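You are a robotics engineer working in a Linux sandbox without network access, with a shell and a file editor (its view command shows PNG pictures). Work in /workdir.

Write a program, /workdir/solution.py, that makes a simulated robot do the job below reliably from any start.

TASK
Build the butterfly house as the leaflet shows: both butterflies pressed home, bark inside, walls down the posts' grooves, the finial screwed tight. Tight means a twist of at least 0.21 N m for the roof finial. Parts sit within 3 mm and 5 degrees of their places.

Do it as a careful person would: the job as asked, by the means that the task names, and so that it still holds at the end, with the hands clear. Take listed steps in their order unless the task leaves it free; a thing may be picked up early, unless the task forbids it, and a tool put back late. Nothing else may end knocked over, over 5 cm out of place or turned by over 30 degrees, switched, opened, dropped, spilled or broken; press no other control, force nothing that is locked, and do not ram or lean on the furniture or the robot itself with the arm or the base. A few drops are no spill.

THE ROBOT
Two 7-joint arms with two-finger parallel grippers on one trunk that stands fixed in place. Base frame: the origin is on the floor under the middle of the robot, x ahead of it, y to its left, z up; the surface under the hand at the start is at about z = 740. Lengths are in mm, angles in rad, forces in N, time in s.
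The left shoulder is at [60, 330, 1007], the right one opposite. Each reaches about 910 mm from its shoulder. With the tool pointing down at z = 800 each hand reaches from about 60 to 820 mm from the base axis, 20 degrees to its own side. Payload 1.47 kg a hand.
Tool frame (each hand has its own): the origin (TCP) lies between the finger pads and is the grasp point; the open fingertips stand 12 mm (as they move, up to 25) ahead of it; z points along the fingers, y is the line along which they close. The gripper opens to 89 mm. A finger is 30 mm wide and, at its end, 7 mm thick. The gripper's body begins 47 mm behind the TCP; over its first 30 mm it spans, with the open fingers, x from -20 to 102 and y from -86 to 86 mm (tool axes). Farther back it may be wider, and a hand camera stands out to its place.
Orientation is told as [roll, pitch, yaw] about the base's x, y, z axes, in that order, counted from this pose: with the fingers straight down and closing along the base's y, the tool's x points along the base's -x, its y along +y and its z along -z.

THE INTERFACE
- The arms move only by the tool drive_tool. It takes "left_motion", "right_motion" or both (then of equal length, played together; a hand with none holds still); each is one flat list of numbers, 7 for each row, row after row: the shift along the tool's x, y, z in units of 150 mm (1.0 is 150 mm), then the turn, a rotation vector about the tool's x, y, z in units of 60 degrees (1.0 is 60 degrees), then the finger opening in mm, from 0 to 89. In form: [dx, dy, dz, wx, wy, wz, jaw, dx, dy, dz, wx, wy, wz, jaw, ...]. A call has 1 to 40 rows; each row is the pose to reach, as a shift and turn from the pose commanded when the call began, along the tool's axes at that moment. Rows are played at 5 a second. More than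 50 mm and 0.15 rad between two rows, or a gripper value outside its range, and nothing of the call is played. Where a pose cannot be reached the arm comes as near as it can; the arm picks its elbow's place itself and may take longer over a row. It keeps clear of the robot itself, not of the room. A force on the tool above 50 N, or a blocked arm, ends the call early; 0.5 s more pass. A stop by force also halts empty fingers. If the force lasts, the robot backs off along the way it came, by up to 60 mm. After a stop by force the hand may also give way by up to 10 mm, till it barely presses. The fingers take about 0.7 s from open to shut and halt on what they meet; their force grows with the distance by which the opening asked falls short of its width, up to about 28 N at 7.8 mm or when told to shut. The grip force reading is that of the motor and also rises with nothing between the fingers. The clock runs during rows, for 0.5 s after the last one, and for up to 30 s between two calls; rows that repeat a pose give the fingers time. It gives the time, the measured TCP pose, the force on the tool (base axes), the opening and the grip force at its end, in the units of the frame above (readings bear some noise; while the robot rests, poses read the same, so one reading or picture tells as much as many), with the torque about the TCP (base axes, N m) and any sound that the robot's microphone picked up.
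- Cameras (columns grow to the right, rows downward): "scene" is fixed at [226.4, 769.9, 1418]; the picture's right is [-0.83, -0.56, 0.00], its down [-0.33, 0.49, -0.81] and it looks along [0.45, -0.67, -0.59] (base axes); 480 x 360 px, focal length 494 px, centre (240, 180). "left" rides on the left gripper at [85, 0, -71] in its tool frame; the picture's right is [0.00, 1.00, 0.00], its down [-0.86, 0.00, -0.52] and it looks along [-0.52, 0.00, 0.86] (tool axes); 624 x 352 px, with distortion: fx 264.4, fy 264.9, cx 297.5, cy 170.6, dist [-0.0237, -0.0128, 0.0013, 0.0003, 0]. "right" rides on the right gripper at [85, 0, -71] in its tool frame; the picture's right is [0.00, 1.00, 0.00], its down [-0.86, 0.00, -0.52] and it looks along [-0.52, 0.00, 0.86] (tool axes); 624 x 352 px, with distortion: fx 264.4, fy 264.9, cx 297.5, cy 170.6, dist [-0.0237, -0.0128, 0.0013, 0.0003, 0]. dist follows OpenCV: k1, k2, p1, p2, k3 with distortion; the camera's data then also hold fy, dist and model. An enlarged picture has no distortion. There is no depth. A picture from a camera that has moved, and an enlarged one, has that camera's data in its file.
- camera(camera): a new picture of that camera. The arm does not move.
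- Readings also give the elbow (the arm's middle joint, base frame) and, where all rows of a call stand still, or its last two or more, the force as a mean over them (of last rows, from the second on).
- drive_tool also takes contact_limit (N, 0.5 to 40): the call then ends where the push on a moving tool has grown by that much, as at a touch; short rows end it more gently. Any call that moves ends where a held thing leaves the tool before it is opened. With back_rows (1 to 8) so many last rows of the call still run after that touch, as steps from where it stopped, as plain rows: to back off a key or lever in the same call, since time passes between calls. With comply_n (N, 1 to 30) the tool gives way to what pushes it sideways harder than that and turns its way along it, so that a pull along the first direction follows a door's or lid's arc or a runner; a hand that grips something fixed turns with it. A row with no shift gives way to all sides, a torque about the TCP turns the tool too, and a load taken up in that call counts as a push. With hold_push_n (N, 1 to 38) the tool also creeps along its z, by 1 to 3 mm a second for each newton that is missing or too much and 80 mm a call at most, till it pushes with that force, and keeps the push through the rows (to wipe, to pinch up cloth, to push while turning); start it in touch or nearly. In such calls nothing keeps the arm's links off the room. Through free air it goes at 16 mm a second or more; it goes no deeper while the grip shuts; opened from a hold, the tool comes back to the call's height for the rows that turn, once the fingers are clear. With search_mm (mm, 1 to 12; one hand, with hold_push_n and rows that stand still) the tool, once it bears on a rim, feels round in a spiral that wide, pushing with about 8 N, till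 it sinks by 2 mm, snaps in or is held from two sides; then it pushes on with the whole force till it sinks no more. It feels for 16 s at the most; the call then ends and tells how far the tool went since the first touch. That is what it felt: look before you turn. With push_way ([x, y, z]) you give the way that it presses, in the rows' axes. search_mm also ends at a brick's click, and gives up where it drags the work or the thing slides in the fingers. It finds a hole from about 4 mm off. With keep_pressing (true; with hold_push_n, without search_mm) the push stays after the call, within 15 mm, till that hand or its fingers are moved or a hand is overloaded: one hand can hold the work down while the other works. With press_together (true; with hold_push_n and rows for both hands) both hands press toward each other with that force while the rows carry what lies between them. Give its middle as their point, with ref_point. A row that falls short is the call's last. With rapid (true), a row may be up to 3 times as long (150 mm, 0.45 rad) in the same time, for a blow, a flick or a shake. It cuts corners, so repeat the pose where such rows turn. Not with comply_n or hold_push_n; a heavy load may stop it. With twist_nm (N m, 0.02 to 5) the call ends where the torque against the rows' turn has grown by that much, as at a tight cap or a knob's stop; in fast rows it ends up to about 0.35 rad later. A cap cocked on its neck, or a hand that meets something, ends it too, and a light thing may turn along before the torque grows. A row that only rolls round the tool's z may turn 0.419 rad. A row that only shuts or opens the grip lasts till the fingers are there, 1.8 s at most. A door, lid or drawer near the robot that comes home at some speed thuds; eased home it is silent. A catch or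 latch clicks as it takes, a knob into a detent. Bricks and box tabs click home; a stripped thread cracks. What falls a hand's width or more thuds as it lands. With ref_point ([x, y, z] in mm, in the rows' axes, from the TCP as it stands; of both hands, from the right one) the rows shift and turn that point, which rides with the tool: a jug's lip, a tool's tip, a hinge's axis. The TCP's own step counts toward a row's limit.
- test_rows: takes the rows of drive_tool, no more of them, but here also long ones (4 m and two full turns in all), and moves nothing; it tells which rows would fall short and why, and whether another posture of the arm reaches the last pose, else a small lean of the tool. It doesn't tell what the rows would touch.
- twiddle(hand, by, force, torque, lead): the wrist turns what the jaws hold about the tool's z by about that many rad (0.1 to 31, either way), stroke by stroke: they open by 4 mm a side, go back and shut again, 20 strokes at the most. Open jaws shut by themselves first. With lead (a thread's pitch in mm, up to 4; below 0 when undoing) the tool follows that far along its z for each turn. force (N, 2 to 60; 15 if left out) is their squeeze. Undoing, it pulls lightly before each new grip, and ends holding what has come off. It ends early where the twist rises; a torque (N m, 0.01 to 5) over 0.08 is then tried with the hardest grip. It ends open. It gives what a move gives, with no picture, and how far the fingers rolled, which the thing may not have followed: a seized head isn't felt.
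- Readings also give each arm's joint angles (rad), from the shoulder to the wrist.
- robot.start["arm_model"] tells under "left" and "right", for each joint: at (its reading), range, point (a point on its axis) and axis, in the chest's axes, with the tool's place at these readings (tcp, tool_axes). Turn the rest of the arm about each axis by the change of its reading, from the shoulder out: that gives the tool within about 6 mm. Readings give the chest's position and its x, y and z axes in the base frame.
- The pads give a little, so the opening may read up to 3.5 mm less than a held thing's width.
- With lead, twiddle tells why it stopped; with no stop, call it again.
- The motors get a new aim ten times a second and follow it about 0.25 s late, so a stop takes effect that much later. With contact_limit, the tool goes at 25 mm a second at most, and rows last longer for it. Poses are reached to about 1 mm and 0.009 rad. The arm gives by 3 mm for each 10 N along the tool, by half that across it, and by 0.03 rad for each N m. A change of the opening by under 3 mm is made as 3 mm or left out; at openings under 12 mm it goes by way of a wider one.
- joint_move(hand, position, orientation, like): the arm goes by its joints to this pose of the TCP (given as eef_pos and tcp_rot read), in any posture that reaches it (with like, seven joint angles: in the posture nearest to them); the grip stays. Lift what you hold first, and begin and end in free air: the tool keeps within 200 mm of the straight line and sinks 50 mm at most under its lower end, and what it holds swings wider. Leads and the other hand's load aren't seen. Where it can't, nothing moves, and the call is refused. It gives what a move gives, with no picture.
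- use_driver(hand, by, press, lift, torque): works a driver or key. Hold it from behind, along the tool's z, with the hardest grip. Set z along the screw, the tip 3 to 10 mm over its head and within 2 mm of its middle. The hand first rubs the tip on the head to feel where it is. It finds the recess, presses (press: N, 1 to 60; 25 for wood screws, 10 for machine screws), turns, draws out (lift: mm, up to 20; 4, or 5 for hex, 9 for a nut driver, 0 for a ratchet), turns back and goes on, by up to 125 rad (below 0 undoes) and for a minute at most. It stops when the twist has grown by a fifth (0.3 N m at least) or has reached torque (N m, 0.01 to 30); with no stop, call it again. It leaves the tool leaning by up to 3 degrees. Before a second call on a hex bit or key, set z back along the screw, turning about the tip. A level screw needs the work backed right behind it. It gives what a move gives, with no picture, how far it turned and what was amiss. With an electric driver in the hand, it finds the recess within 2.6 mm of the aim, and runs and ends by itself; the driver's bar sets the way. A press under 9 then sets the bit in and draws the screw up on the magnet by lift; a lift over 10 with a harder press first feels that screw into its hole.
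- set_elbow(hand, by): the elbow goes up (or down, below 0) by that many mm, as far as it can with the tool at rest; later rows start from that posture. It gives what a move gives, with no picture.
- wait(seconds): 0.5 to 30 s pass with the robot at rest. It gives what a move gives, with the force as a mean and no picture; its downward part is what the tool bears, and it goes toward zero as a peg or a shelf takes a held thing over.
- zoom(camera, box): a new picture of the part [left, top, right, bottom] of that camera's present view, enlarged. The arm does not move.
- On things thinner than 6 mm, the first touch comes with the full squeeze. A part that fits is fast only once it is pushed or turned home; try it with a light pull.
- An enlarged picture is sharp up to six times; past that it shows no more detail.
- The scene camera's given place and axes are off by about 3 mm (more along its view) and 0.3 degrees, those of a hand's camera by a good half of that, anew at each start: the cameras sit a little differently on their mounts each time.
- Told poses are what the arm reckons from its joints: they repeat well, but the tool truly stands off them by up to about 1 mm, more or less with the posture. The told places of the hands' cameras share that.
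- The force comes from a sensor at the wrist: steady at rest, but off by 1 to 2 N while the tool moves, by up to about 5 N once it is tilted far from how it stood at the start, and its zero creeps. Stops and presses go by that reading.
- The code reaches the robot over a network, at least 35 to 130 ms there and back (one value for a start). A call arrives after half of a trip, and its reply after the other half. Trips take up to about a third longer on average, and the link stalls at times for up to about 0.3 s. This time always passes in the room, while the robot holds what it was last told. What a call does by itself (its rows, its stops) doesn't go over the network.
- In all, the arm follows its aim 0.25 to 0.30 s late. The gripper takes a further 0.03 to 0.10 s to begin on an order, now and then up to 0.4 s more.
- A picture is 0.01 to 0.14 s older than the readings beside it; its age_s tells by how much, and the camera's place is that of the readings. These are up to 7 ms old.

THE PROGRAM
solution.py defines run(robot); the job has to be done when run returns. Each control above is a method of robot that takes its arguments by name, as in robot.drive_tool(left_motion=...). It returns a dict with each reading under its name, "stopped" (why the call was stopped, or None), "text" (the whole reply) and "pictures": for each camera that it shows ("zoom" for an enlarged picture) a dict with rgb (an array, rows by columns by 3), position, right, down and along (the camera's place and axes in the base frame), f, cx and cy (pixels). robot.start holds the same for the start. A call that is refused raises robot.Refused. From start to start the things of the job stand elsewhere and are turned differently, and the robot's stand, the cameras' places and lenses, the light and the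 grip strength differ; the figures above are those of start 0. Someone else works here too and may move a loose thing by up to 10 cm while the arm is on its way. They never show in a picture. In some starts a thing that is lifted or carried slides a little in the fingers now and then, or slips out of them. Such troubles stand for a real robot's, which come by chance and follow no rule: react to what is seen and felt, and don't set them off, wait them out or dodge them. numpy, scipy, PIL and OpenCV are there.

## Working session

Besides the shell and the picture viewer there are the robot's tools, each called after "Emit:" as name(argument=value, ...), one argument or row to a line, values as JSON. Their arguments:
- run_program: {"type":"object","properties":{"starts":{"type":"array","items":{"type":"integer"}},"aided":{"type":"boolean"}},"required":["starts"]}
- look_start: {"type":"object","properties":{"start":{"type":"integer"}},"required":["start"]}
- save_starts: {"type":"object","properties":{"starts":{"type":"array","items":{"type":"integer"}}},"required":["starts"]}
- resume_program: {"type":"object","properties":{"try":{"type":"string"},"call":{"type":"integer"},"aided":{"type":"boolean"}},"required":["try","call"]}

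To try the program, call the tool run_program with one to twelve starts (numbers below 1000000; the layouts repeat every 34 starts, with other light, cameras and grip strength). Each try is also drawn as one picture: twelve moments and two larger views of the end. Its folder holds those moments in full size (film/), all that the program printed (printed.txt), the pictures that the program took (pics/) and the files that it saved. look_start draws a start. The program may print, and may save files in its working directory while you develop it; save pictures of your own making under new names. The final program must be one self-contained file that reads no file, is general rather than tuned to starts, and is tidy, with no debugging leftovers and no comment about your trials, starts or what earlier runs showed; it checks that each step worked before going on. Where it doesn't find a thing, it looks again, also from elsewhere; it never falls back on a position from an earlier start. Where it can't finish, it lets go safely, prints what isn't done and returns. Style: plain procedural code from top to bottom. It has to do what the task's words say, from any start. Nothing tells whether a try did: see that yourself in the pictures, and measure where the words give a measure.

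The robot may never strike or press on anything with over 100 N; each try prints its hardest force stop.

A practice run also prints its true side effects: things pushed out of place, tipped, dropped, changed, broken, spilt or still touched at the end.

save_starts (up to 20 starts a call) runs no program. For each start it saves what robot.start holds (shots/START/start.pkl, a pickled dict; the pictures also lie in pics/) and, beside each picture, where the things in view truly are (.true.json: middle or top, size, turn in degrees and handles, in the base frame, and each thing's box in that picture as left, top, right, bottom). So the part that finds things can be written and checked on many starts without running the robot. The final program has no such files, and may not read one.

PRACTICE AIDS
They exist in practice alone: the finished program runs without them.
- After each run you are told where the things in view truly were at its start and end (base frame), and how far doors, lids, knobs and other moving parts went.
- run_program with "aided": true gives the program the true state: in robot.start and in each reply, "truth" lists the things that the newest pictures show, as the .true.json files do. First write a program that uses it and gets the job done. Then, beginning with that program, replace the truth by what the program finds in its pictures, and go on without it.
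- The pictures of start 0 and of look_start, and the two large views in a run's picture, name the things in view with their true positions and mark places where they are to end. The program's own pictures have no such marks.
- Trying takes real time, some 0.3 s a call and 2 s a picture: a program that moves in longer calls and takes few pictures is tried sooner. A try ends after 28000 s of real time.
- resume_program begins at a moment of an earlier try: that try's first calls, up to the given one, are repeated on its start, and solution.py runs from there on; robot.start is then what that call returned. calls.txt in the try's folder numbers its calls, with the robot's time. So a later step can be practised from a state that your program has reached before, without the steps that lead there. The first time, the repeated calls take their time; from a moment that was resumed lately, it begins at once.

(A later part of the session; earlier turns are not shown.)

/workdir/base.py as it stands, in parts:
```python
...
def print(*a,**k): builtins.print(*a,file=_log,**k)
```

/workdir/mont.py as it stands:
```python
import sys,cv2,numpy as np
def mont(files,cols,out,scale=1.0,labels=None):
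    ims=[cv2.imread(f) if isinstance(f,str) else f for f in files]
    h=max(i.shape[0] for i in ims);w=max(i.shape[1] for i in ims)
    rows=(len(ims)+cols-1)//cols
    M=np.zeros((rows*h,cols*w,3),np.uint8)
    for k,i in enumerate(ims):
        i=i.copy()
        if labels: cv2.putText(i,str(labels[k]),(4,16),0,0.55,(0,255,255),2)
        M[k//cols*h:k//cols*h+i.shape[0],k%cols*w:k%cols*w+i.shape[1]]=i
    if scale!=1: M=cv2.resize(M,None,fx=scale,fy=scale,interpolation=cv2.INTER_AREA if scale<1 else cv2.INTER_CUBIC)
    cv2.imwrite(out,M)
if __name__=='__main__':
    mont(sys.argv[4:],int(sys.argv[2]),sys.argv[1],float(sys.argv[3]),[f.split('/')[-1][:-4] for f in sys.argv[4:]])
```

Emit:
run_program(
  starts=[28,29,30,31,33,1,7,15],
  aided=true,
)

```text
start 28: the program ran to its end; ended at 1749 s after 1681 calls; force stops 0; side effects: bh bark b on the floor; picture: runs/026_start28/film.png
truly, at the start (base frame, mm): butterfly house floor middle [657.0, 0.0, 862.0], turned -90.0 degrees; grooved corner post middle [474.0, 333.0, 829.0], turned 82.0 degrees; grooved corner post middle [467.0, 283.0, 829.0], turned 82.0 degrees; grooved corner post middle [460.0, 234.0, 829.0], turned 172.0 degrees; grooved corner post middle [454.0, 184.0, 829.0], turned 172.0 degrees; plain back wall middle [706.0, 291.0, 821.0], turned -76.0 degrees; one-slot side wall middle [609.0, 267.0, 821.0], turned -76.0 degrees; one-slot side wall middle [732.0, 191.0, 821.0], turned -76.0 degrees; three-slot front wall middle [635.0, 166.0, 821.0], turned -76.0 degrees; bark strip middle [459.0, -185.0, 810.0], turned -91.0 degrees; bark strip middle [458.0, -235.0, 810.0], turned -91.0 degrees; butterfly house roof middle [664.0, -187.0, 774.0], turned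 174.0 degrees; copper nectar cup middle [845.0, -28.0, 754.0], turned -14.0 degrees; roof finial middle [795.0, -205.0, 754.0], turned -31.0 degrees; orange stem butterfly middle [499.0, -83.0, 752.0], turned 28.0 degrees; blue stem butterfly middle [491.0, 19.0, 752.0], turned -32.0 degrees
truly, at the end (base frame, mm): butterfly house floor middle [526.0, 30.0, 862.0], turned -100.0 degrees; grooved corner post middle [595.0, -28.0, 829.0], turned 79.0 degrees; grooved corner post middle [507.0, -12.0, 829.0], turned -10.0 degrees; grooved corner post middle [522.0, 77.0, 829.0], turned -100.0 degrees; grooved corner post middle [611.0, 61.0, 829.0], turned 170.0 degrees; plain back wall middle [836.0, 1.0, 743.0], turned -2.0 degrees; one-slot side wall middle [566.0, 68.0, 835.0], turned -10.0 degrees; one-slot side wall middle [682.0, 187.0, 811.0], turned -76.0 degrees; three-slot front wall middle [631.0, 165.0, 821.0], turned -76.0 degrees; bark strip middle [562.0, 43.0, 810.0], turned -100.0 degrees; butterfly house roof middle [664.0, -187.0, 774.0], turned 174.0 degrees; copper nectar cup middle [462.0, 41.0, 762.0], turned 156.0 degrees; roof finial middle [795.0, -205.0, 754.0], turned -31.0 degrees; orange stem butterfly middle [463.0, 94.0, 779.0], turned -100.0 degrees; blue stem butterfly middle [445.0, -9.0, 779.0], turned -99.0 degrees; bark rack middle [457.0, -274.0, 750.0], turned -91.0 degrees
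the arm stopped on its way; trying again
the cup slipped out of the fingers; trying again
the arm stopped on its way; trying again
the bark slipped out of the fingers; trying again
not found: bark; trying again
not found: bark; trying again
the arm stopped on its way; trying again
the post slipped out of the fingers; trying again
the arm stopped on its way; trying again
the side wall slipped out of the fingers; trying again
not found: side wall; trying again
the arm stopped on its way; trying again
the back wall slipped out of the fingers; trying again
the fingers did not get hold of the back wall; trying again
no part can be brought to its seat; trying again
no part can be brought to its seat; trying again
Not done: side wall, back wall, front wall, roof, finial

start 29: the program ran to its end; ended at 874 s after 904 calls; force stops 0; side effects: none; picture: runs/026_start29/film.png
truly, at the start (base frame, mm): butterfly house floor middle [599.0, 17.0, 862.0], turned -80.0 degrees; grooved corner post middle [490.0, 347.0, 829.0], turned 81.0 degrees; grooved corner post middle [482.0, 297.0, 829.0], turned 81.0 degrees; grooved corner post middle [474.0, 248.0, 829.0], turned 171.0 degrees; grooved corner post middle [467.0, 199.0, 829.0], turned 171.0 degrees; plain back wall middle [692.0, 346.0, 821.0], turned -70.0 degrees; one-slot side wall middle [599.0, 311.0, 821.0], turned -70.0 degrees; one-slot side wall middle [729.0, 249.0, 821.0], turned -70.0 degrees; three-slot front wall middle [635.0, 214.0, 821.0], turned -70.0 degrees; bark strip middle [513.0, -162.0, 810.0], turned -98.0 degrees; bark strip middle [506.0, -212.0, 810.0], turned -98.0 degrees; butterfly house roof middle [686.0, -186.0, 774.0], turned -88.0 degrees; copper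 nectar cup middle [826.0, -221.0, 754.0], turned -177.0 degrees; roof finial middle [597.0, -406.0, 754.0], turned 33.0 degrees; orange stem butterfly middle [682.0, -309.0, 752.0], turned -22.0 degrees; blue stem butterfly middle [538.0, -482.0, 752.0], turned -92.0 degrees
truly, at the end (base frame, mm): butterfly house floor middle [526.0, 18.0, 862.0], turned 85.0 degrees; grooved corner post middle [490.0, 347.0, 829.0], turned 81.0 degrees; grooved corner post middle [482.0, 297.0, 829.0], turned 81.0 degrees; grooved corner post middle [474.0, 248.0, 829.0], turned 171.0 degrees; grooved corner post middle [467.0, 199.0, 829.0], turned 171.0 degrees; plain back wall middle [692.0, 346.0, 821.0], turned -70.0 degrees; one-slot side wall middle [599.0, 311.0, 821.0], turned -70.0 degrees; one-slot side wall middle [729.0, 249.0, 821.0], turned -70.0 degrees; three-slot front wall middle [635.0, 214.0, 821.0], turned -70.0 degrees; bark strip middle [513.0, -162.0, 810.0], turned -98.0 degrees; bark strip middle [506.0, -212.0, 810.0], turned -98.0 degrees; butterfly house roof middle [686.0, -186.0, 774.0], turned -88.0 degrees; copper nectar cup middle [783.0, -152.0, 755.0], turned -118.0 degrees; roof finial middle [597.0, -406.0, 754.0], turned 33.0 degrees; orange stem butterfly middle [594.0, -40.0, 779.0], turned 87.0 degrees; blue stem butterfly middle [603.0, 63.0, 779.0], turned 86.0 degrees
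the arm stopped on its way; trying again
the floor slipped out of the fingers; trying again
the floor would not go in; trying again
the arm stopped on its way; trying again
the cup slipped out of the fingers; trying again
the arm stopped on its way; trying again
the orange butterfly slipped out of the fingers; trying again
the arm stopped on its way; trying again
the blue butterfly slipped out of the fingers; trying again
no part can be brought to its seat; trying again
no part can be brought to its seat; trying again
no part can be brought to its seat; trying again
no part can be brought to its seat; trying again
no part can be brought to its seat; trying again
no part can be brought to its seat; trying again
no part can be brought to its seat; trying again
no part can be brought to its seat; trying again
Not done: cup, bark, bark, post, post, post, post, side wall, side wall, back wall, front wall, roof, finial

start 30: the program ran to its end; ended at 1759 s after 1682 calls; force stops 0; side effects: none; picture: runs/026_start30/film.png
truly, at the start (base frame, mm): butterfly house floor middle [692.0, 6.0, 862.0], turned -85.0 degrees; grooved corner post middle [475.0, 341.0, 829.0], turned 94.0 degrees; grooved corner post middle [478.0, 291.0, 829.0], turned 94.0 degrees; grooved corner post middle [482.0, 242.0, 829.0], turned -176.0 degrees; grooved corner post middle [486.0, 192.0, 829.0], turned -176.0 degrees; plain back wall middle [750.0, 306.0, 821.0], turned -62.0 degrees; one-slot side wall middle [662.0, 259.0, 821.0], turned -62.0 degrees; one-slot side wall middle [799.0, 214.0, 821.0], turned -62.0 degrees; three-slot front wall middle [711.0, 167.0, 821.0], turned -62.0 degrees; bark strip middle [544.0, -148.0, 810.0], turned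 -97.0 degrees; bark strip middle [538.0, -198.0, 810.0], turned -97.0 degrees; butterfly house roof middle [737.0, -224.0, 774.0], turned 155.0 degrees; copper nectar cup middle [729.0, -444.0, 754.0], turned -63.0 degrees; roof finial middle [809.0, -438.0, 754.0], turned 173.0 degrees; orange stem butterfly middle [522.0, 75.0, 752.0], turned -108.0 degrees; blue stem butterfly middle [567.0, -455.0, 752.0], turned -122.0 degrees
truly, at the end (base frame, mm): butterfly house floor middle [543.0, 55.0, 862.0], turned 89.0 degrees; grooved corner post middle [466.0, 101.0, 829.0], turned -90.0 degrees; grooved corner post middle [556.0, 100.0, 829.0], turned 179.0 degrees; grooved corner post middle [465.0, 11.0, 829.0], turned -1.0 degrees; grooved corner post middle [554.0, 10.0, 829.0], turned 89.0 degrees; plain back wall middle [465.0, 57.0, 835.0], turned 89.0 degrees; one-slot side wall middle [509.0, 11.0, 835.0], turned -1.0 degrees; one-slot side wall middle [514.0, -391.0, 756.0], turned 163.0 degrees; three-slot front wall middle [710.0, 167.0, 821.0], turned -62.0 degrees; bark strip middle [510.0, 81.0, 810.0], turned 89.0 degrees; bark strip middle [510.0, 42.0, 811.0], turned 89.0 degrees; butterfly house roof middle [737.0, -224.0, 774.0], turned 155.0 degrees; copper nectar cup middle [608.0, 54.0, 762.0], turned 97.0 degrees; roof finial middle [809.0, -438.0, 754.0], turned 173.0 degrees; orange stem butterfly middle [615.0, 2.0, 779.0], turned 89.0 degrees; blue stem butterfly middle [617.0, 106.0, 779.0], turned 89.0 degrees
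the arm stopped on its way; trying again
the cup slipped out of the fingers; trying again
the arm stopped on its way; trying again
the blue butterfly slipped out of the fingers; trying again
the arm stopped on its way; trying again
the side wall slipped out of the fingers; trying again
the side wall has to be brought to its place anew; trying again
the fingers did not get hold of the post; trying again
the fingers did not get hold of the post; trying again
the fingers did not get hold of the post; trying again
the fingers did not get hold of the post; trying again
no part can be brought to its seat; trying again
no part can be brought to its seat; trying again
no part can be brought to its seat; trying again
Not done: post, side wall, front wall, roof, finial

start 31: the program ran to its end; ended at 1063 s after 923 calls; force stops 0; side effects: none; picture: runs/026_start31/film.png
truly, at the start (base frame, mm): butterfly house floor middle [646.0, 15.0, 862.0], turned -101.0 degrees; grooved corner post middle [569.0, 318.0, 829.0], turned 73.0 degrees; grooved corner post middle [555.0, 270.0, 829.0], turned 73.0 degrees; grooved corner post middle [540.0, 222.0, 829.0], turned 163.0 degrees; grooved corner post middle [526.0, 174.0, 829.0], turned 163.0 degrees; plain back wall middle [793.0, 296.0, 821.0], turned -115.0 degrees; one-slot side wall middle [702.0, 339.0, 821.0], turned -115.0 degrees; one-slot side wall middle [749.0, 202.0, 821.0], turned -115.0 degrees; three-slot front wall middle [658.0, 245.0, 821.0], turned -115.0 degrees; bark strip middle [512.0, -166.0, 810.0], turned -89.0 degrees; bark strip middle [512.0, -216.0, 810.0], turned -89.0 degrees; butterfly house roof middle [665.0, -197.0, 774.0], turned 28.0 degrees; copper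 nectar cup middle [700.0, -430.0, 754.0], turned 33.0 degrees; roof finial middle [833.0, -409.0, 754.0], turned -149.0 degrees; orange stem butterfly middle [479.0, -75.0, 752.0], turned 157.0 degrees; blue stem butterfly middle [454.0, -345.0, 752.0], turned -128.0 degrees
truly, at the end (base frame, mm): butterfly house floor middle [510.0, 27.0, 862.0], turned -93.0 degrees; grooved corner post middle [569.0, 318.0, 829.0], turned 73.0 degrees; grooved corner post middle [555.0, 270.0, 829.0], turned 73.0 degrees; grooved corner post middle [540.0, 222.0, 829.0], turned 163.0 degrees; grooved corner post middle [526.0, 174.0, 829.0], turned 163.0 degrees; plain back wall middle [793.0, 296.0, 821.0], turned -115.0 degrees; one-slot side wall middle [702.0, 339.0, 821.0], turned -115.0 degrees; one-slot side wall middle [749.0, 202.0, 821.0], turned -115.0 degrees; three-slot front wall middle [658.0, 245.0, 821.0], turned -115.0 degrees; bark strip middle [543.0, 43.0, 810.0], turned -93.0 degrees; bark strip middle [609.0, -111.0, 745.0], turned 118.0 degrees; butterfly house roof middle [665.0, -197.0, 774.0], turned 28.0 degrees; roof finial middle [833.0, -409.0, 754.0], turned -149.0 degrees; orange stem butterfly middle [440.0, 83.0, 779.0], turned -94.0 degrees; blue stem butterfly middle [434.0, -21.0, 779.0], turned -94.0 degrees
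the arm stopped on its way; trying again
the blue butterfly slipped out of the fingers; trying again
the arm stopped on its way; trying again
the bark slipped out of the fingers; trying again
no part can be brought to its seat; trying again
the bark is not where it was; trying again
no part can be brought to its seat; trying again
no part can be brought to its seat; trying again
no part can be brought to its seat; trying again
no part can be brought to its seat; trying again
no part can be brought to its seat; trying again
no part can be brought to its seat; trying again
Not done: bark, post, post, post, post, side wall, side wall, back wall, front wall, roof, finial

start 33: the program ran to its end; ended at 1416 s after 1299 calls; force stops 0; side effects: none; picture: runs/026_start33/film.png
truly, at the start (base frame, mm): butterfly house floor middle [692.0, 130.0, 862.0], turned -117.0 degrees; grooved corner post middle [473.0, 395.0, 829.0], turned 104.0 degrees; grooved corner post middle [485.0, 347.0, 829.0], turned 104.0 degrees; grooved corner post middle [497.0, 298.0, 829.0], turned -166.0 degrees; grooved corner post middle [509.0, 250.0, 829.0], turned -166.0 degrees; plain back wall middle [740.0, 443.0, 821.0], turned -70.0 degrees; one-slot side wall middle [646.0, 410.0, 821.0], turned -70.0 degrees; one-slot side wall middle [775.0, 345.0, 821.0], turned -70.0 degrees; three-slot front wall middle [681.0, 312.0, 821.0], turned -70.0 degrees; bark strip middle [525.0, -110.0, 810.0], turned -93.0 degrees; bark strip middle [522.0, -160.0, 810.0], turned -93.0 degrees; butterfly house roof middle [680.0, -81.0, 774.0], turned -178.0 degrees; copper nectar cup middle [683.0, -193.0, 754.0], turned -172.0 degrees; roof finial middle [805.0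, -224.0, 754.0], turned 77.0 degrees; orange stem butterfly middle [465.0, 119.0, 752.0], turned -33.0 degrees; blue stem butterfly middle [731.0, -292.0, 752.0], turned -32.0 degrees
truly, at the end (base frame, mm): butterfly house floor middle [518.0, 99.0, 862.0], turned -90.0 degrees; grooved corner post middle [596.0, 54.0, 829.0], turned 90.0 degrees; grooved corner post middle [600.0, 418.0, 750.0], turned -2.0 degrees; grooved corner post middle [506.0, 143.0, 829.0], turned -90.0 degrees; grooved corner post middle [506.0, 53.0, 829.0], turned 1.0 degrees; plain back wall middle [740.0, 443.0, 821.0], turned -70.0 degrees; one-slot side wall middle [646.0, 410.0, 821.0], turned -70.0 degrees; one-slot side wall middle [775.0, 345.0, 821.0], turned -70.0 degrees; three-slot front wall middle [681.0, 312.0, 821.0], turned -70.0 degrees; bark strip middle [551.0, 118.0, 810.0], turned -90.0 degrees; bark strip middle [551.0, 80.0, 810.0], turned 90.0 degrees; butterfly house roof middle [680.0, -81.0, 774.0], turned -178.0 degrees; roof finial middle [805.0, -224.0, 754.0], turned 77.0 degrees; orange stem butterfly middle [445.0, 151.0, 779.0], turned -90.0 degrees; blue stem butterfly middle [445.0, 47.0, 779.0], turned -91.0 degrees; post rack middle [490.0, 322.0, 750.0], turned -76.0 degrees
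the floor is not where it was; trying again
the arm stopped on its way; trying again
the bark slipped out of the fingers; trying again
the arm stopped on its way; trying again
the post slipped out of the fingers; trying again
the arm stopped on its way; trying again
the post slipped out of the fingers; trying again
no part can be brought to its seat; trying again
no part can be brought to its seat; trying again
no part can be brought to its seat; trying again
no part can be brought to its seat; trying again
no part can be brought to its seat; trying again
no part can be brought to its seat; trying again
no part can be brought to its seat; trying again
no part can be brought to its seat; trying again
Not done: post, side wall, side wall, back wall, front wall, roof, finial

start 1: the program ran to its end; ended at 923 s after 1011 calls; force stops 0; side effects: none; picture: runs/026_start1/film.png
truly, at the start (base frame, mm): butterfly house floor middle [672.0, 60.0, 862.0], turned 90.0 degrees; grooved corner post middle [476.0, 302.0, 829.0], turned 104.0 degrees; grooved corner post middle [487.0, 254.0, 829.0], turned 104.0 degrees; grooved corner post middle [499.0, 205.0, 829.0], turned -166.0 degrees; grooved corner post middle [511.0, 156.0, 829.0], turned -166.0 degrees; plain back wall middle [822.0, 311.0, 821.0], turned -108.0 degrees; one-slot side wall middle [727.0, 342.0, 821.0], turned -108.0 degrees; one-slot side wall middle [789.0, 212.0, 821.0], turned -108.0 degrees; three-slot front wall middle [694.0, 243.0, 821.0], turned -108.0 degrees; bark strip middle [495.0, -27.0, 810.0], turned -102.0 degrees; bark strip middle [485.0, -76.0, 810.0], turned -102.0 degrees; butterfly house roof middle [700.0, -100.0, 774.0], turned -90.0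 degrees; copper nectar cup middle [811.0, -202.0, 754.0], turned -87.0 degrees; roof finial middle [529.0, 67.0, 754.0], turned 64.0 degrees; orange stem butterfly middle [576.0, -229.0, 752.0], turned 80.0 degrees; blue stem butterfly middle [700.0, -262.0, 752.0], turned -123.0 degrees
truly, at the end (base frame, mm): butterfly house floor middle [629.0, 68.0, 862.0], turned 110.0 degrees; grooved corner post middle [476.0, 302.0, 829.0], turned 104.0 degrees; grooved corner post middle [487.0, 254.0, 829.0], turned 104.0 degrees; grooved corner post middle [499.0, 205.0, 829.0], turned -166.0 degrees; grooved corner post middle [511.0, 156.0, 829.0], turned -166.0 degrees; plain back wall middle [822.0, 311.0, 821.0], turned -108.0 degrees; one-slot side wall middle [727.0, 342.0, 821.0], turned -108.0 degrees; one-slot side wall middle [789.0, 212.0, 821.0], turned -108.0 degrees; three-slot front wall middle [694.0, 243.0, 821.0], turned -108.0 degrees; bark strip middle [492.0, 53.0, 755.0], turned 85.0 degrees; bark strip middle [605.0, 39.0, 810.0], turned -70.0 degrees; butterfly house roof middle [700.0, -100.0, 774.0], turned -90.0 degrees; copper nectar cup middle [691.0, 90.0, 762.0], turned -27.0 degrees; roof finial middle [570.0, -349.0, 754.0], turned 13.0 degrees; orange stem butterfly middle [715.0, 44.0, 779.0], turned 110.0 degrees; blue stem butterfly middle [680.0, 142.0, 779.0], turned 110.0 degrees
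the cup slipped out of the fingers; trying again
the arm stopped on its way; trying again
the cup slipped out of the fingers; trying again
the arm stopped on its way; trying again
the bark slipped out of the fingers; trying again
the arm stopped on its way; trying again
the bark slipped out of the fingers; trying again
no part can be brought to its seat; trying again
no part can be brought to its seat; trying again
no part can be brought to its seat; trying again
no part can be brought to its seat; trying again
no part can be brought to its seat; trying again
no part can be brought to its seat; trying again
no part can be brought to its seat; trying again
Not done: bark, post, post, post, post, side wall, side wall, back wall, front wall, roof, finial

start 7: the program ran to its end; ended at 1558 s after 1432 calls; force stops 0; side effects: none; picture: runs/026_start7/film.png
truly, at the start (base frame, mm): butterfly house floor middle [733.0, 97.0, 862.0], turned -173.0 degrees; grooved corner post middle [457.0, 412.0, 829.0], turned 104.0 degrees; grooved corner post middle [469.0, 363.0, 829.0], turned 104.0 degrees; grooved corner post middle [481.0, 314.0, 829.0], turned -166.0 degrees; grooved corner post middle [493.0, 266.0, 829.0], turned -166.0 degrees; plain back wall middle [703.0, 425.0, 821.0], turned -69.0 degrees; one-slot side wall middle [609.0, 388.0, 821.0], turned -69.0 degrees; one-slot side wall middle [740.0, 328.0, 821.0], turned -69.0 degrees; three-slot front wall middle [647.0, 292.0, 821.0], turned -69.0 degrees; bark strip middle [510.0, -65.0, 810.0], turned -90.0 degrees; bark strip middle [510.0, -115.0, 810.0], turned -90.0 degrees; butterfly house roof middle [706.0, -139.0, 774.0], turned 162.0 degrees; copper nectar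 cup middle [751.0, -341.0, 754.0], turned 8.0 degrees; roof finial middle [445.0, 112.0, 754.0], turned -47.0 degrees; orange stem butterfly middle [435.0, -233.0, 752.0], turned 155.0 degrees; blue stem butterfly middle [574.0, 100.0, 752.0], turned 25.0 degrees
truly, at the end (base frame, mm): butterfly house floor middle [559.0, 117.0, 862.0], turned 120.0 degrees; grooved corner post middle [469.0, 117.0, 829.0], turned -61.0 degrees; grooved corner post middle [513.0, 39.0, 829.0], turned 30.0 degrees; grooved corner post middle [591.0, 84.0, 829.0], turned 120.0 degrees; grooved corner post middle [492.0, 266.0, 829.0], turned -164.0 degrees; plain back wall middle [703.0, 425.0, 821.0], turned -69.0 degrees; one-slot side wall middle [609.0, 388.0, 821.0], turned -69.0 degrees; one-slot side wall middle [740.0, 328.0, 821.0], turned -69.0 degrees; three-slot front wall middle [647.0, 292.0, 821.0], turned -69.0 degrees; bark strip middle [521.0, 117.0, 810.0], turned -60.0 degrees; bark strip middle [539.0, 84.0, 810.0], turned -60.0 degrees; butterfly house roof middle [706.0, -139.0, 774.0], turned 162.0 degrees; roof finial middle [571.0, -375.0, 754.0], turned -109.0 degrees; orange stem butterfly middle [648.0, 108.0, 779.0], turned 120.0 degrees; blue stem butterfly middle [596.0, 198.0, 779.0], turned 121.0 degrees; post rack middle [475.0, 339.0, 750.0], turned -76.0 degrees
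the arm stopped on its way; trying again
the blue butterfly slipped out of the fingers; trying again
no part can be brought to its seat; trying again
the arm stopped on its way; trying again
the bark slipped out of the fingers; trying again
the arm stopped on its way; trying again
the post slipped out of the fingers; trying again
no part can be brought to its seat; trying again
no part can be brought to its seat; trying again
no part can be brought to its seat; trying again
no part can be brought to its seat; trying again
no part can be brought to its seat; trying again
no part can be brought to its seat; trying again
no part can be brought to its seat; trying again
Not done: post, side wall, side wall, back wall, front wall, roof, finial

start 15: the program ran to its end; ended at 1510 s after 1361 calls; force stops 0; side effects: none; picture: runs/026_start15/film.png
truly, at the start (base frame, mm): butterfly house floor middle [542.0, 20.0, 862.0], turned -178.0 degrees; grooved corner post middle [490.0, 361.0, 829.0], turned 112.0 degrees; grooved corner post middle [509.0, 315.0, 829.0], turned 112.0 degrees; grooved corner post middle [527.0, 268.0, 829.0], turned -158.0 degrees; grooved corner post middle [546.0, 222.0, 829.0], turned -158.0 degrees; plain back wall middle [788.0, 225.0, 821.0], turned -75.0 degrees; one-slot side wall middle [691.0, 199.0, 821.0], turned -75.0 degrees; one-slot side wall middle [815.0, 124.0, 821.0], turned -75.0 degrees; three-slot front wall middle [718.0, 98.0, 821.0], turned -75.0 degrees; bark strip middle [516.0, -213.0, 810.0], turned -97.0 degrees; bark strip middle [510.0, -262.0, 810.0], turned -97.0 degrees; butterfly house roof middle [655.0, -182.0, 774.0], turned -98.0 degrees; copper nectar cup middle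 [671.0, -418.0, 754.0], turned 81.0 degrees; roof finial middle [813.0, -154.0, 754.0], turned 54.0 degrees; orange stem butterfly middle [531.0, -132.0, 752.0], turned -85.0 degrees; blue stem butterfly middle [665.0, -343.0, 752.0], turned 151.0 degrees
truly, at the end (base frame, mm): butterfly house floor middle [566.0, 11.0, 862.0], turned 90.0 degrees; grooved corner post middle [578.0, -34.0, 829.0], turned 90.0 degrees; grooved corner post middle [488.0, -34.0, 829.0], turned 0.0 degrees; grooved corner post middle [578.0, 56.0, 829.0], turned -180.0 degrees; grooved corner post middle [488.0, 56.0, 829.0], turned -90.0 degrees; plain back wall middle [469.0, -118.0, 791.0], turned 90.0 degrees; one-slot side wall middle [532.0, -34.0, 835.0], turned 0.0 degrees; one-slot side wall middle [533.0, 56.0, 835.0], turned -180.0 degrees; three-slot front wall middle [718.0, 98.0, 821.0], turned -75.0 degrees; bark strip middle [533.0, 30.0, 810.0], turned -90.0 degrees; bark strip middle [533.0, -8.0, 810.0], turned -90.0 degrees; butterfly house roof middle [655.0, -182.0, 774.0], turned -98.0 degrees; copper nectar cup middle [631.0, 12.0, 762.0], turned -44.0 degrees; roof finial middle [813.0, -154.0, 754.0], turned 54.0 degrees; orange stem butterfly middle [639.0, -41.0, 779.0], turned 90.0 degrees; blue stem butterfly middle [638.0, 63.0, 779.0], turned 91.0 degrees
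the arm stopped on its way; trying again
the orange butterfly slipped out of the fingers; trying again
the arm stopped on its way; trying again
the post slipped out of the fingers; trying again
the arm stopped on its way; trying again
the back wall slipped out of the fingers; trying again
no part can be brought to its seat; trying again
no part can be brought to its seat; trying again
no part can be brought to its seat; trying again
no part can be brought to its seat; trying again
no part can be brought to its seat; trying again
no part can be brought to its seat; trying again
no part can be brought to its seat; trying again
Not done: back wall, front wall, roof, finial
```

```bash
cd /workdir; for s in 28 29 30 31 33 1 7 15; do echo "== $s"; awk '/NOTE DROP/{on=1;n=0} on&&/DROP|NOTE found|MOVE|TROUBLE|GIVE|put down|not taken/{if(!/slipped|arm stopped/){n++; if(n<=5)print}}' runs/026_start$s/log.txt | sed -E 's/ +/ /g; s/NOTE //; s/\(\[[0-9, -]+\], .tilt., 0.0, [^)]*\),? ?//g; s/.tilt., //g; s/.yaw., //g' | cut -c1-125; done
```

```text
== 28
 330.2 DROP 1 cup from [812. -21. 817.] truth [([863, -42, 754], 0, -4.0)]
 353.0 found cup [864. -43. 739. -22. 0. 0.] None vs truth 1.4 mm 1.8 deg
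 353.0 MOVE cup right 45 30 [864. -43. 739. -22. 0. 0.]
 422.1 MOVE cup right 0 30 [ 595. -350. 740. 30. 0. -0.]
 484.0 MOVE orange butterfly right 80 47.5 [487. -59. 747. 28. 0. 80.]
 778.7 DROP 2 bark from [ 494. -103. 857.] truth [([562, 42, 811], 1, -100.0), ([-185, -387, 8], 90, -65.0)]
 839.7 TROUBLE not found: bark
 889.9 TROUBLE not found: bark
 889.9 GIVE UP bark [([562, 42, 811], 1, -100.0), ([-185, -387, 8], 90, -65.0)]
 889.9 MOVE post left 0 20 [474. 333. 749. 82. -0. -0.]
 996.9 DROP 3 post from [ 506. -12. 1035.] truth [([595, -28, 829], 0, 79.0), ([543, -58, 767], 101, -151.0), ([460, 234, 829
1016.5 found post [ 503. 8. 786. -151. 9. -102.] None vs truth 2.9 mm 157.2 deg
1016.5 MOVE post left 0 20 [454. 184. 749. 172. -0. 0.]
1078.5 MOVE post right 65 20 [ 503. 8. 786. -151. 9. -102.]
1151.1 MOVE post left 0 20 [461. 234. 748. 173. 0. -0.]
1293.0 DROP 4 side wall from [692. 231. 953.] truth [([566, 68, 835], 0, -10.0), ([682, 187, 811], 47, -76.0)]
1330.5 found side wall [745. 201. 742. -73. -1. 48.] None vs truth 0.0 mm 0.0 deg
1347.1 TROUBLE not found: side wall
1352.2 found side wall [745. 205. 747. -72. -3. 47.] None vs truth 0.0 mm 0.0 deg
1366.2 found side wall [628. 173. 864. 104. -2. 133.] None vs truth 2.4 mm 178.7 deg
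1392.9 DROP 5 back wall from [654. 330. 963.] truth [([566, 419, 743], 90, -149.0)]
1411.9 found back wall [ 604. 354. 744. -149. 1. 90.] None vs truth 1.2 mm 0.6 deg
1411.9 MOVE back wall left 70 80 [ 604. 354. 744. -149. 1. 90.]
1485.2 MOVE back wall left 70 80 [744. -74. 742. -0. 0. -90.]
1513.8 MOVE back wall left 70 80 [744. -74. 743. -0. 0. -90.]
== 29
 94.8 DROP 1 floor from [585. -4. 927.] truth [([591, 3, 862], 0, -52.0)]
 111.3 found floor [616. 23. 739. -52. -0. 0.] None vs truth 1.1 mm 0.1 deg
 111.3 MOVE floor left 0 6 [616. 23. 739. -52. -0. 0.]
 162.4 TROUBLE the floor would not go in
 166.2 put down floor
 271.4 DROP 2 orange butterfly from [ 687. -311. 863.] truth [([681, -287, 752], 80, -36.0)]
 289.4 found orange butterfly [ 698. -265. 748. -36. 0. 80.] None vs truth 3.4 mm 0.3 deg
 289.4 MOVE orange butterfly right 40 47.5 [ 698. -265. 748. -36. 0. 80.]
 341.6 MOVE orange butterfly right 0 33.5 [ 489. -336. 750. -53. 0. 0.]
 424.6 MOVE blue butterfly right 60 47.5 [ 567. -483. 747. -92. 0. 80.]
 452.6 DROP 3 blue butterfly from [ 556. -454. 889.] truth [([441, -551, 752], 80, 127.0)]
 468.1 found blue butterfly [ 419. -569. 746. 127. 0. 80.] None vs truth 1.9 mm 0.5 deg
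 468.1 MOVE blue butterfly right 20 47.5 [ 419. -569. 746. 127. 0. 80.]
 518.8 MOVE blue butterfly right 0 33.5 [ 489. -336. 750. 172. 0. 0.]
 587.9 TROUBLE no part can be brought to its seat
== 30
 214.7 DROP 1 cup from [478. -42. 898.] truth [([514, -99, 754], 0, -53.0)]
 238.8 found cup [ 513. -101. 738. 30. -0. -0.] None vs truth 3.2 mm 2.3 deg
 238.8 MOVE cup right 20 30 [ 513. -101. 738. 30. -0. -0.]
 295.9 MOVE orange butterfly right 0 33.5 [ 520. -321. 750. 173. -0. 0.]
 404.6 MOVE blue butterfly right 60 47.5 [ 591. -472. 747. -122. -0. 80.]
 485.2 DROP 2 blue butterfly from [ 470. -127. 905.] truth [([427, -76, 752], 73, 84.0)]
 514.9 found blue butterfly [416. -51. 745. 84. -71. 28.] None vs truth 3.3 mm 82.2 deg
 514.9 MOVE blue butterfly right 80 33.5 [416. -51. 745. 84. -71. 28.]
 606.1 MOVE blue butterfly right 0 33.5 [ 520. -323. 749. -97. -0. -0.]
 692.6 MOVE bark left 35 40 [ 536. -197. 747. -8. -0. -1.]
1243.5 DROP 3 side wall from [ 587. 171. 1102.] truth [([550, 71, 835], 0, 180.0), ([494, 154, 763], 90, -58.0)]
1263.6 found side wall [433. 114. 765. 122. 0. 90.] None vs truth 2.3 mm 179.6 deg
1263.6 MOVE side wall right 90 80 [433. 114. 765. 122. 0. 90.]
1329.2 TROUBLE the side wall has to be brought to its place anew
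1371.7 found bark rack [ 529. -237. 739. -98. -0. -0.] None vs truth 0.0 mm 0.0 deg
== 31
 377.9 DROP 1 blue butterfly from [ 483. -326. 855.] truth [([454, -331, 752], 73, -111.0)]
 399.0 found blue butterfly [ 474. -311. 746. -113. 71. 27.] None vs truth 4.4 mm 82.2 deg
 399.0 MOVE blue butterfly right 80 33.5 [ 474. -311. 746. -113. 71. 27.]
 471.9 MOVE blue butterfly right 0 33.5 [ 514. -342. 748. 90. 0. -0.]
 563.2 MOVE bark right 35 40 [ 513. -213. 748. 0. -1. -1.]
 598.5 DROP 2 bark from [ 552. -166. 997.] truth [([512, -166, 810], 0, -90.0), ([614, -121, 758], 90, -62.0)]
 621.7 found bark [668. -91. 757. 118. -46. -89.] None vs truth 1.5 mm 98.7 deg
 621.7 MOVE bark right 65 40 [ 512. -164. 749. 0. -0. -0.]
 696.0 TROUBLE no part can be brought to its seat
 710.2 MOVE floor right 0 6 [552. -38. 738. -90. -0. 0.]
== 33
 717.2 DROP 1 bark from [ 522. -150. 889.] truth [([551, 118, 810], 0, -90.0), ([459, -175, 759], 103, -3.0)]
 739.7 found bark [ 518. -180. 772. -95. 1. 103.] None vs truth 1.9 mm 153.9 deg
 739.7 MOVE bark right 65 40 [ 518. -180. 772. -95. 1. 103.]
 796.3 MOVE post left 0 20 [473. 394. 748. 104. 0. -0.]
 857.3 MOVE post left 0 20 [486. 347. 750. 104. -0. -0.]
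 888.1 DROP 2 post from [590. 458. 952.] truth [([596, 54, 829], 0, 90.0), ([600, 418, 750], 90, -2.0), ([496, 298, 829], 0, 
 909.5 found post [604. 522. 751. -2. 1. 90.] None vs truth 23.6 mm 1.3 deg
 909.5 MOVE post left 0 20 [ 510. 250. 749. -166. 0. 0.]
 971.9 MOVE post left 0 20 [ 496. 298. 749. -166. -0. 0.]
1004.6 DROP 3 post from [596. 144. 876.] truth [([596, 54, 829], 0, 90.0), ([600, 418, 750], 90, -2.0), ([609, 212, 821], 0, 
1060.0 found post [ 610. 213. 741. -170. 0. 0.] None vs truth 1.5 mm 0.3 deg
1060.0 MOVE post left 0 20 [ 610. 213. 741. -170. 0. 0.]
1117.9 TROUBLE no part can be brought to its seat
1129.1 TROUBLE no part can be brought to its seat
== 1
 238.7 DROP 1 cup from [ 580. -127. 797.] truth [([571, -129, 754], 0, 12.0)]
 260.9 found cup [ 571. -129. 739. 179. -1. -1.] None vs truth 0.8 mm 1.8 deg
 260.9 MOVE cup left 0 30 [ 571. -129. 739. 179. -1. -1.]
 328.6 MOVE orange butterfly right 60 47.5 [ 549. -224. 748. 80. -0. 80.]
 388.0 MOVE orange butterfly left 20 33.5 [ 474. -134. 749. -146. 0. -0.]
 666.9 DROP 2 bark from [599. -51. 864.] truth [([495, -27, 810], 0, -102.0), ([592, -61, 803], 1, -73.0)]
 688.8 found bark [593. -60. 739. 17. -0. 0.] None vs truth 1.6 mm 0.3 deg
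 688.8 MOVE bark right 35 40 [593. -60. 739. 17. -0. 0.]
 731.4 MOVE bark left 35 40 [496. -28. 747. -12. -0. -0.]
 772.5 DROP 3 bark from [506. -42. 887.] truth [([492, 53, 755], 98, 85.0), ([605, 39, 810], 0, -70.0)]
 792.5 found bark [ 527. 3. 763. -145. -7. 98.] None vs truth 1.2 mm 40.3 deg
 792.5 TROUBLE no part can be brought to its seat
 792.5 TROUBLE no part can be brought to its seat
 792.5 TROUBLE no part can be brought to its seat
== 7
 491.3 DROP 1 blue butterfly from [654. 95. 881.] truth [([674, 13, 752], 73, 151.0)]
 511.5 found blue butterfly [648. 15. 746. 151. -71. 28.] None vs truth 4.3 mm 82.5 deg
 511.5 MOVE blue butterfly left 80 33.5 [648. 15. 746. 151. -71. 28.]
 543.6 put down blue butterfly
 564.0 found blue butterfly [648. 15. 745. 152. -71. 27.] None vs truth 4.0 mm 82.5 deg
 883.8 DROP 2 bark from [624. -92. 872.] truth [([510, -66, 810], 0, -90.0), ([586, -94, 802], 0, -66.0)]
 902.4 found bark [587. -95. 739. 24. -0. -0.] None vs truth 1.0 mm 0.2 deg
 902.4 MOVE bark right 35 40 [587. -95. 739. 24. -0. -0.]
 947.9 MOVE bark right 20 40 [510. -64. 748. -0. 0. -0.]
 994.4 MOVE bark left 35 40 [ 512. -117. 747. -0. -0. 1.]
1279.0 DROP 3 post from [515. 233. 893.] truth [([469, 117, 829], 0, -61.0), ([513, 39, 829], 0, 30.0), ([591, 84, 829], 0, 1
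1309.1 found post [396. 323. 750. 180. 77. -90.] None vs truth 126.6 mm 104.8 deg
1309.1 TROUBLE no part can be brought to its seat
1318.2 TROUBLE no part can be brought to its seat
1318.2 TROUBLE no part can be brought to its seat
== 15
 253.4 DROP 1 orange butterfly from [ 525. -396. 910.] truth [([554, -612, 752], 73, 27.0)]
 278.9 found orange butterfly [ 526. -612. 745. 27. 71. 28.] None vs truth 3.0 mm 82.7 deg
 278.9 MOVE orange butterfly right 80 33.5 [ 526. -612. 745. 27. 71. 28.]
 332.1 MOVE orange butterfly right 0 33.5 [ 493. -386. 750. 83. -0. -0.]
 415.8 MOVE blue butterfly right 60 47.5 [ 651. -368. 746. 151. -0. 80.]
 909.3 DROP 2 post from [492. 67. 885.] truth [([578, -34, 829], 0, 90.0), ([488, -34, 829], 0, 0.0), ([527, 269, 829], 0, -1
 932.4 found post [ 462. 102. 751. -129. 90. 134.] None vs truth 1.0 mm 180.0 deg
 932.4 MOVE post left 0 20 [ 528. 269. 749. -158. 0. -0.]
 992.0 MOVE post left 65 20 [ 462. 102. 751. -129. 90. 134.]
1056.0 MOVE side wall left 0 80 [693. 201. 742. -75. 0. 2.]
1233.6 DROP 3 back wall from [ 474. 10. 1102.] truth [([469, -118, 791], 99, 90.0)]
1252.2 found back wall [ 472. -185. 788. -88. -80. -1.] None vs truth 12.0 mm 120.5 deg
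1252.2 TROUBLE no part can be brought to its seat
1252.2 TROUBLE no part can be brought to its seat
1252.2 TROUBLE no part can be brought to its seat
```

```bash
cd /workdir && python - <<'E'
import glob,cv2
from mont import mont
L=[('28',3),('28',4),('28',5),('29',3),('30',3),('31',2),('33',2),('1',3),('7',3),('15',3)]
ims=[cv2.imread(f'runs/026_start{s}/drop{n}.jpg') for s,n in L];print(ims[0].shape)
mont(ims,3,'tmp/a.png',1,[f'{s}/{n}' for s,n in L])
E
```

```text
(360, 480, 3)
```

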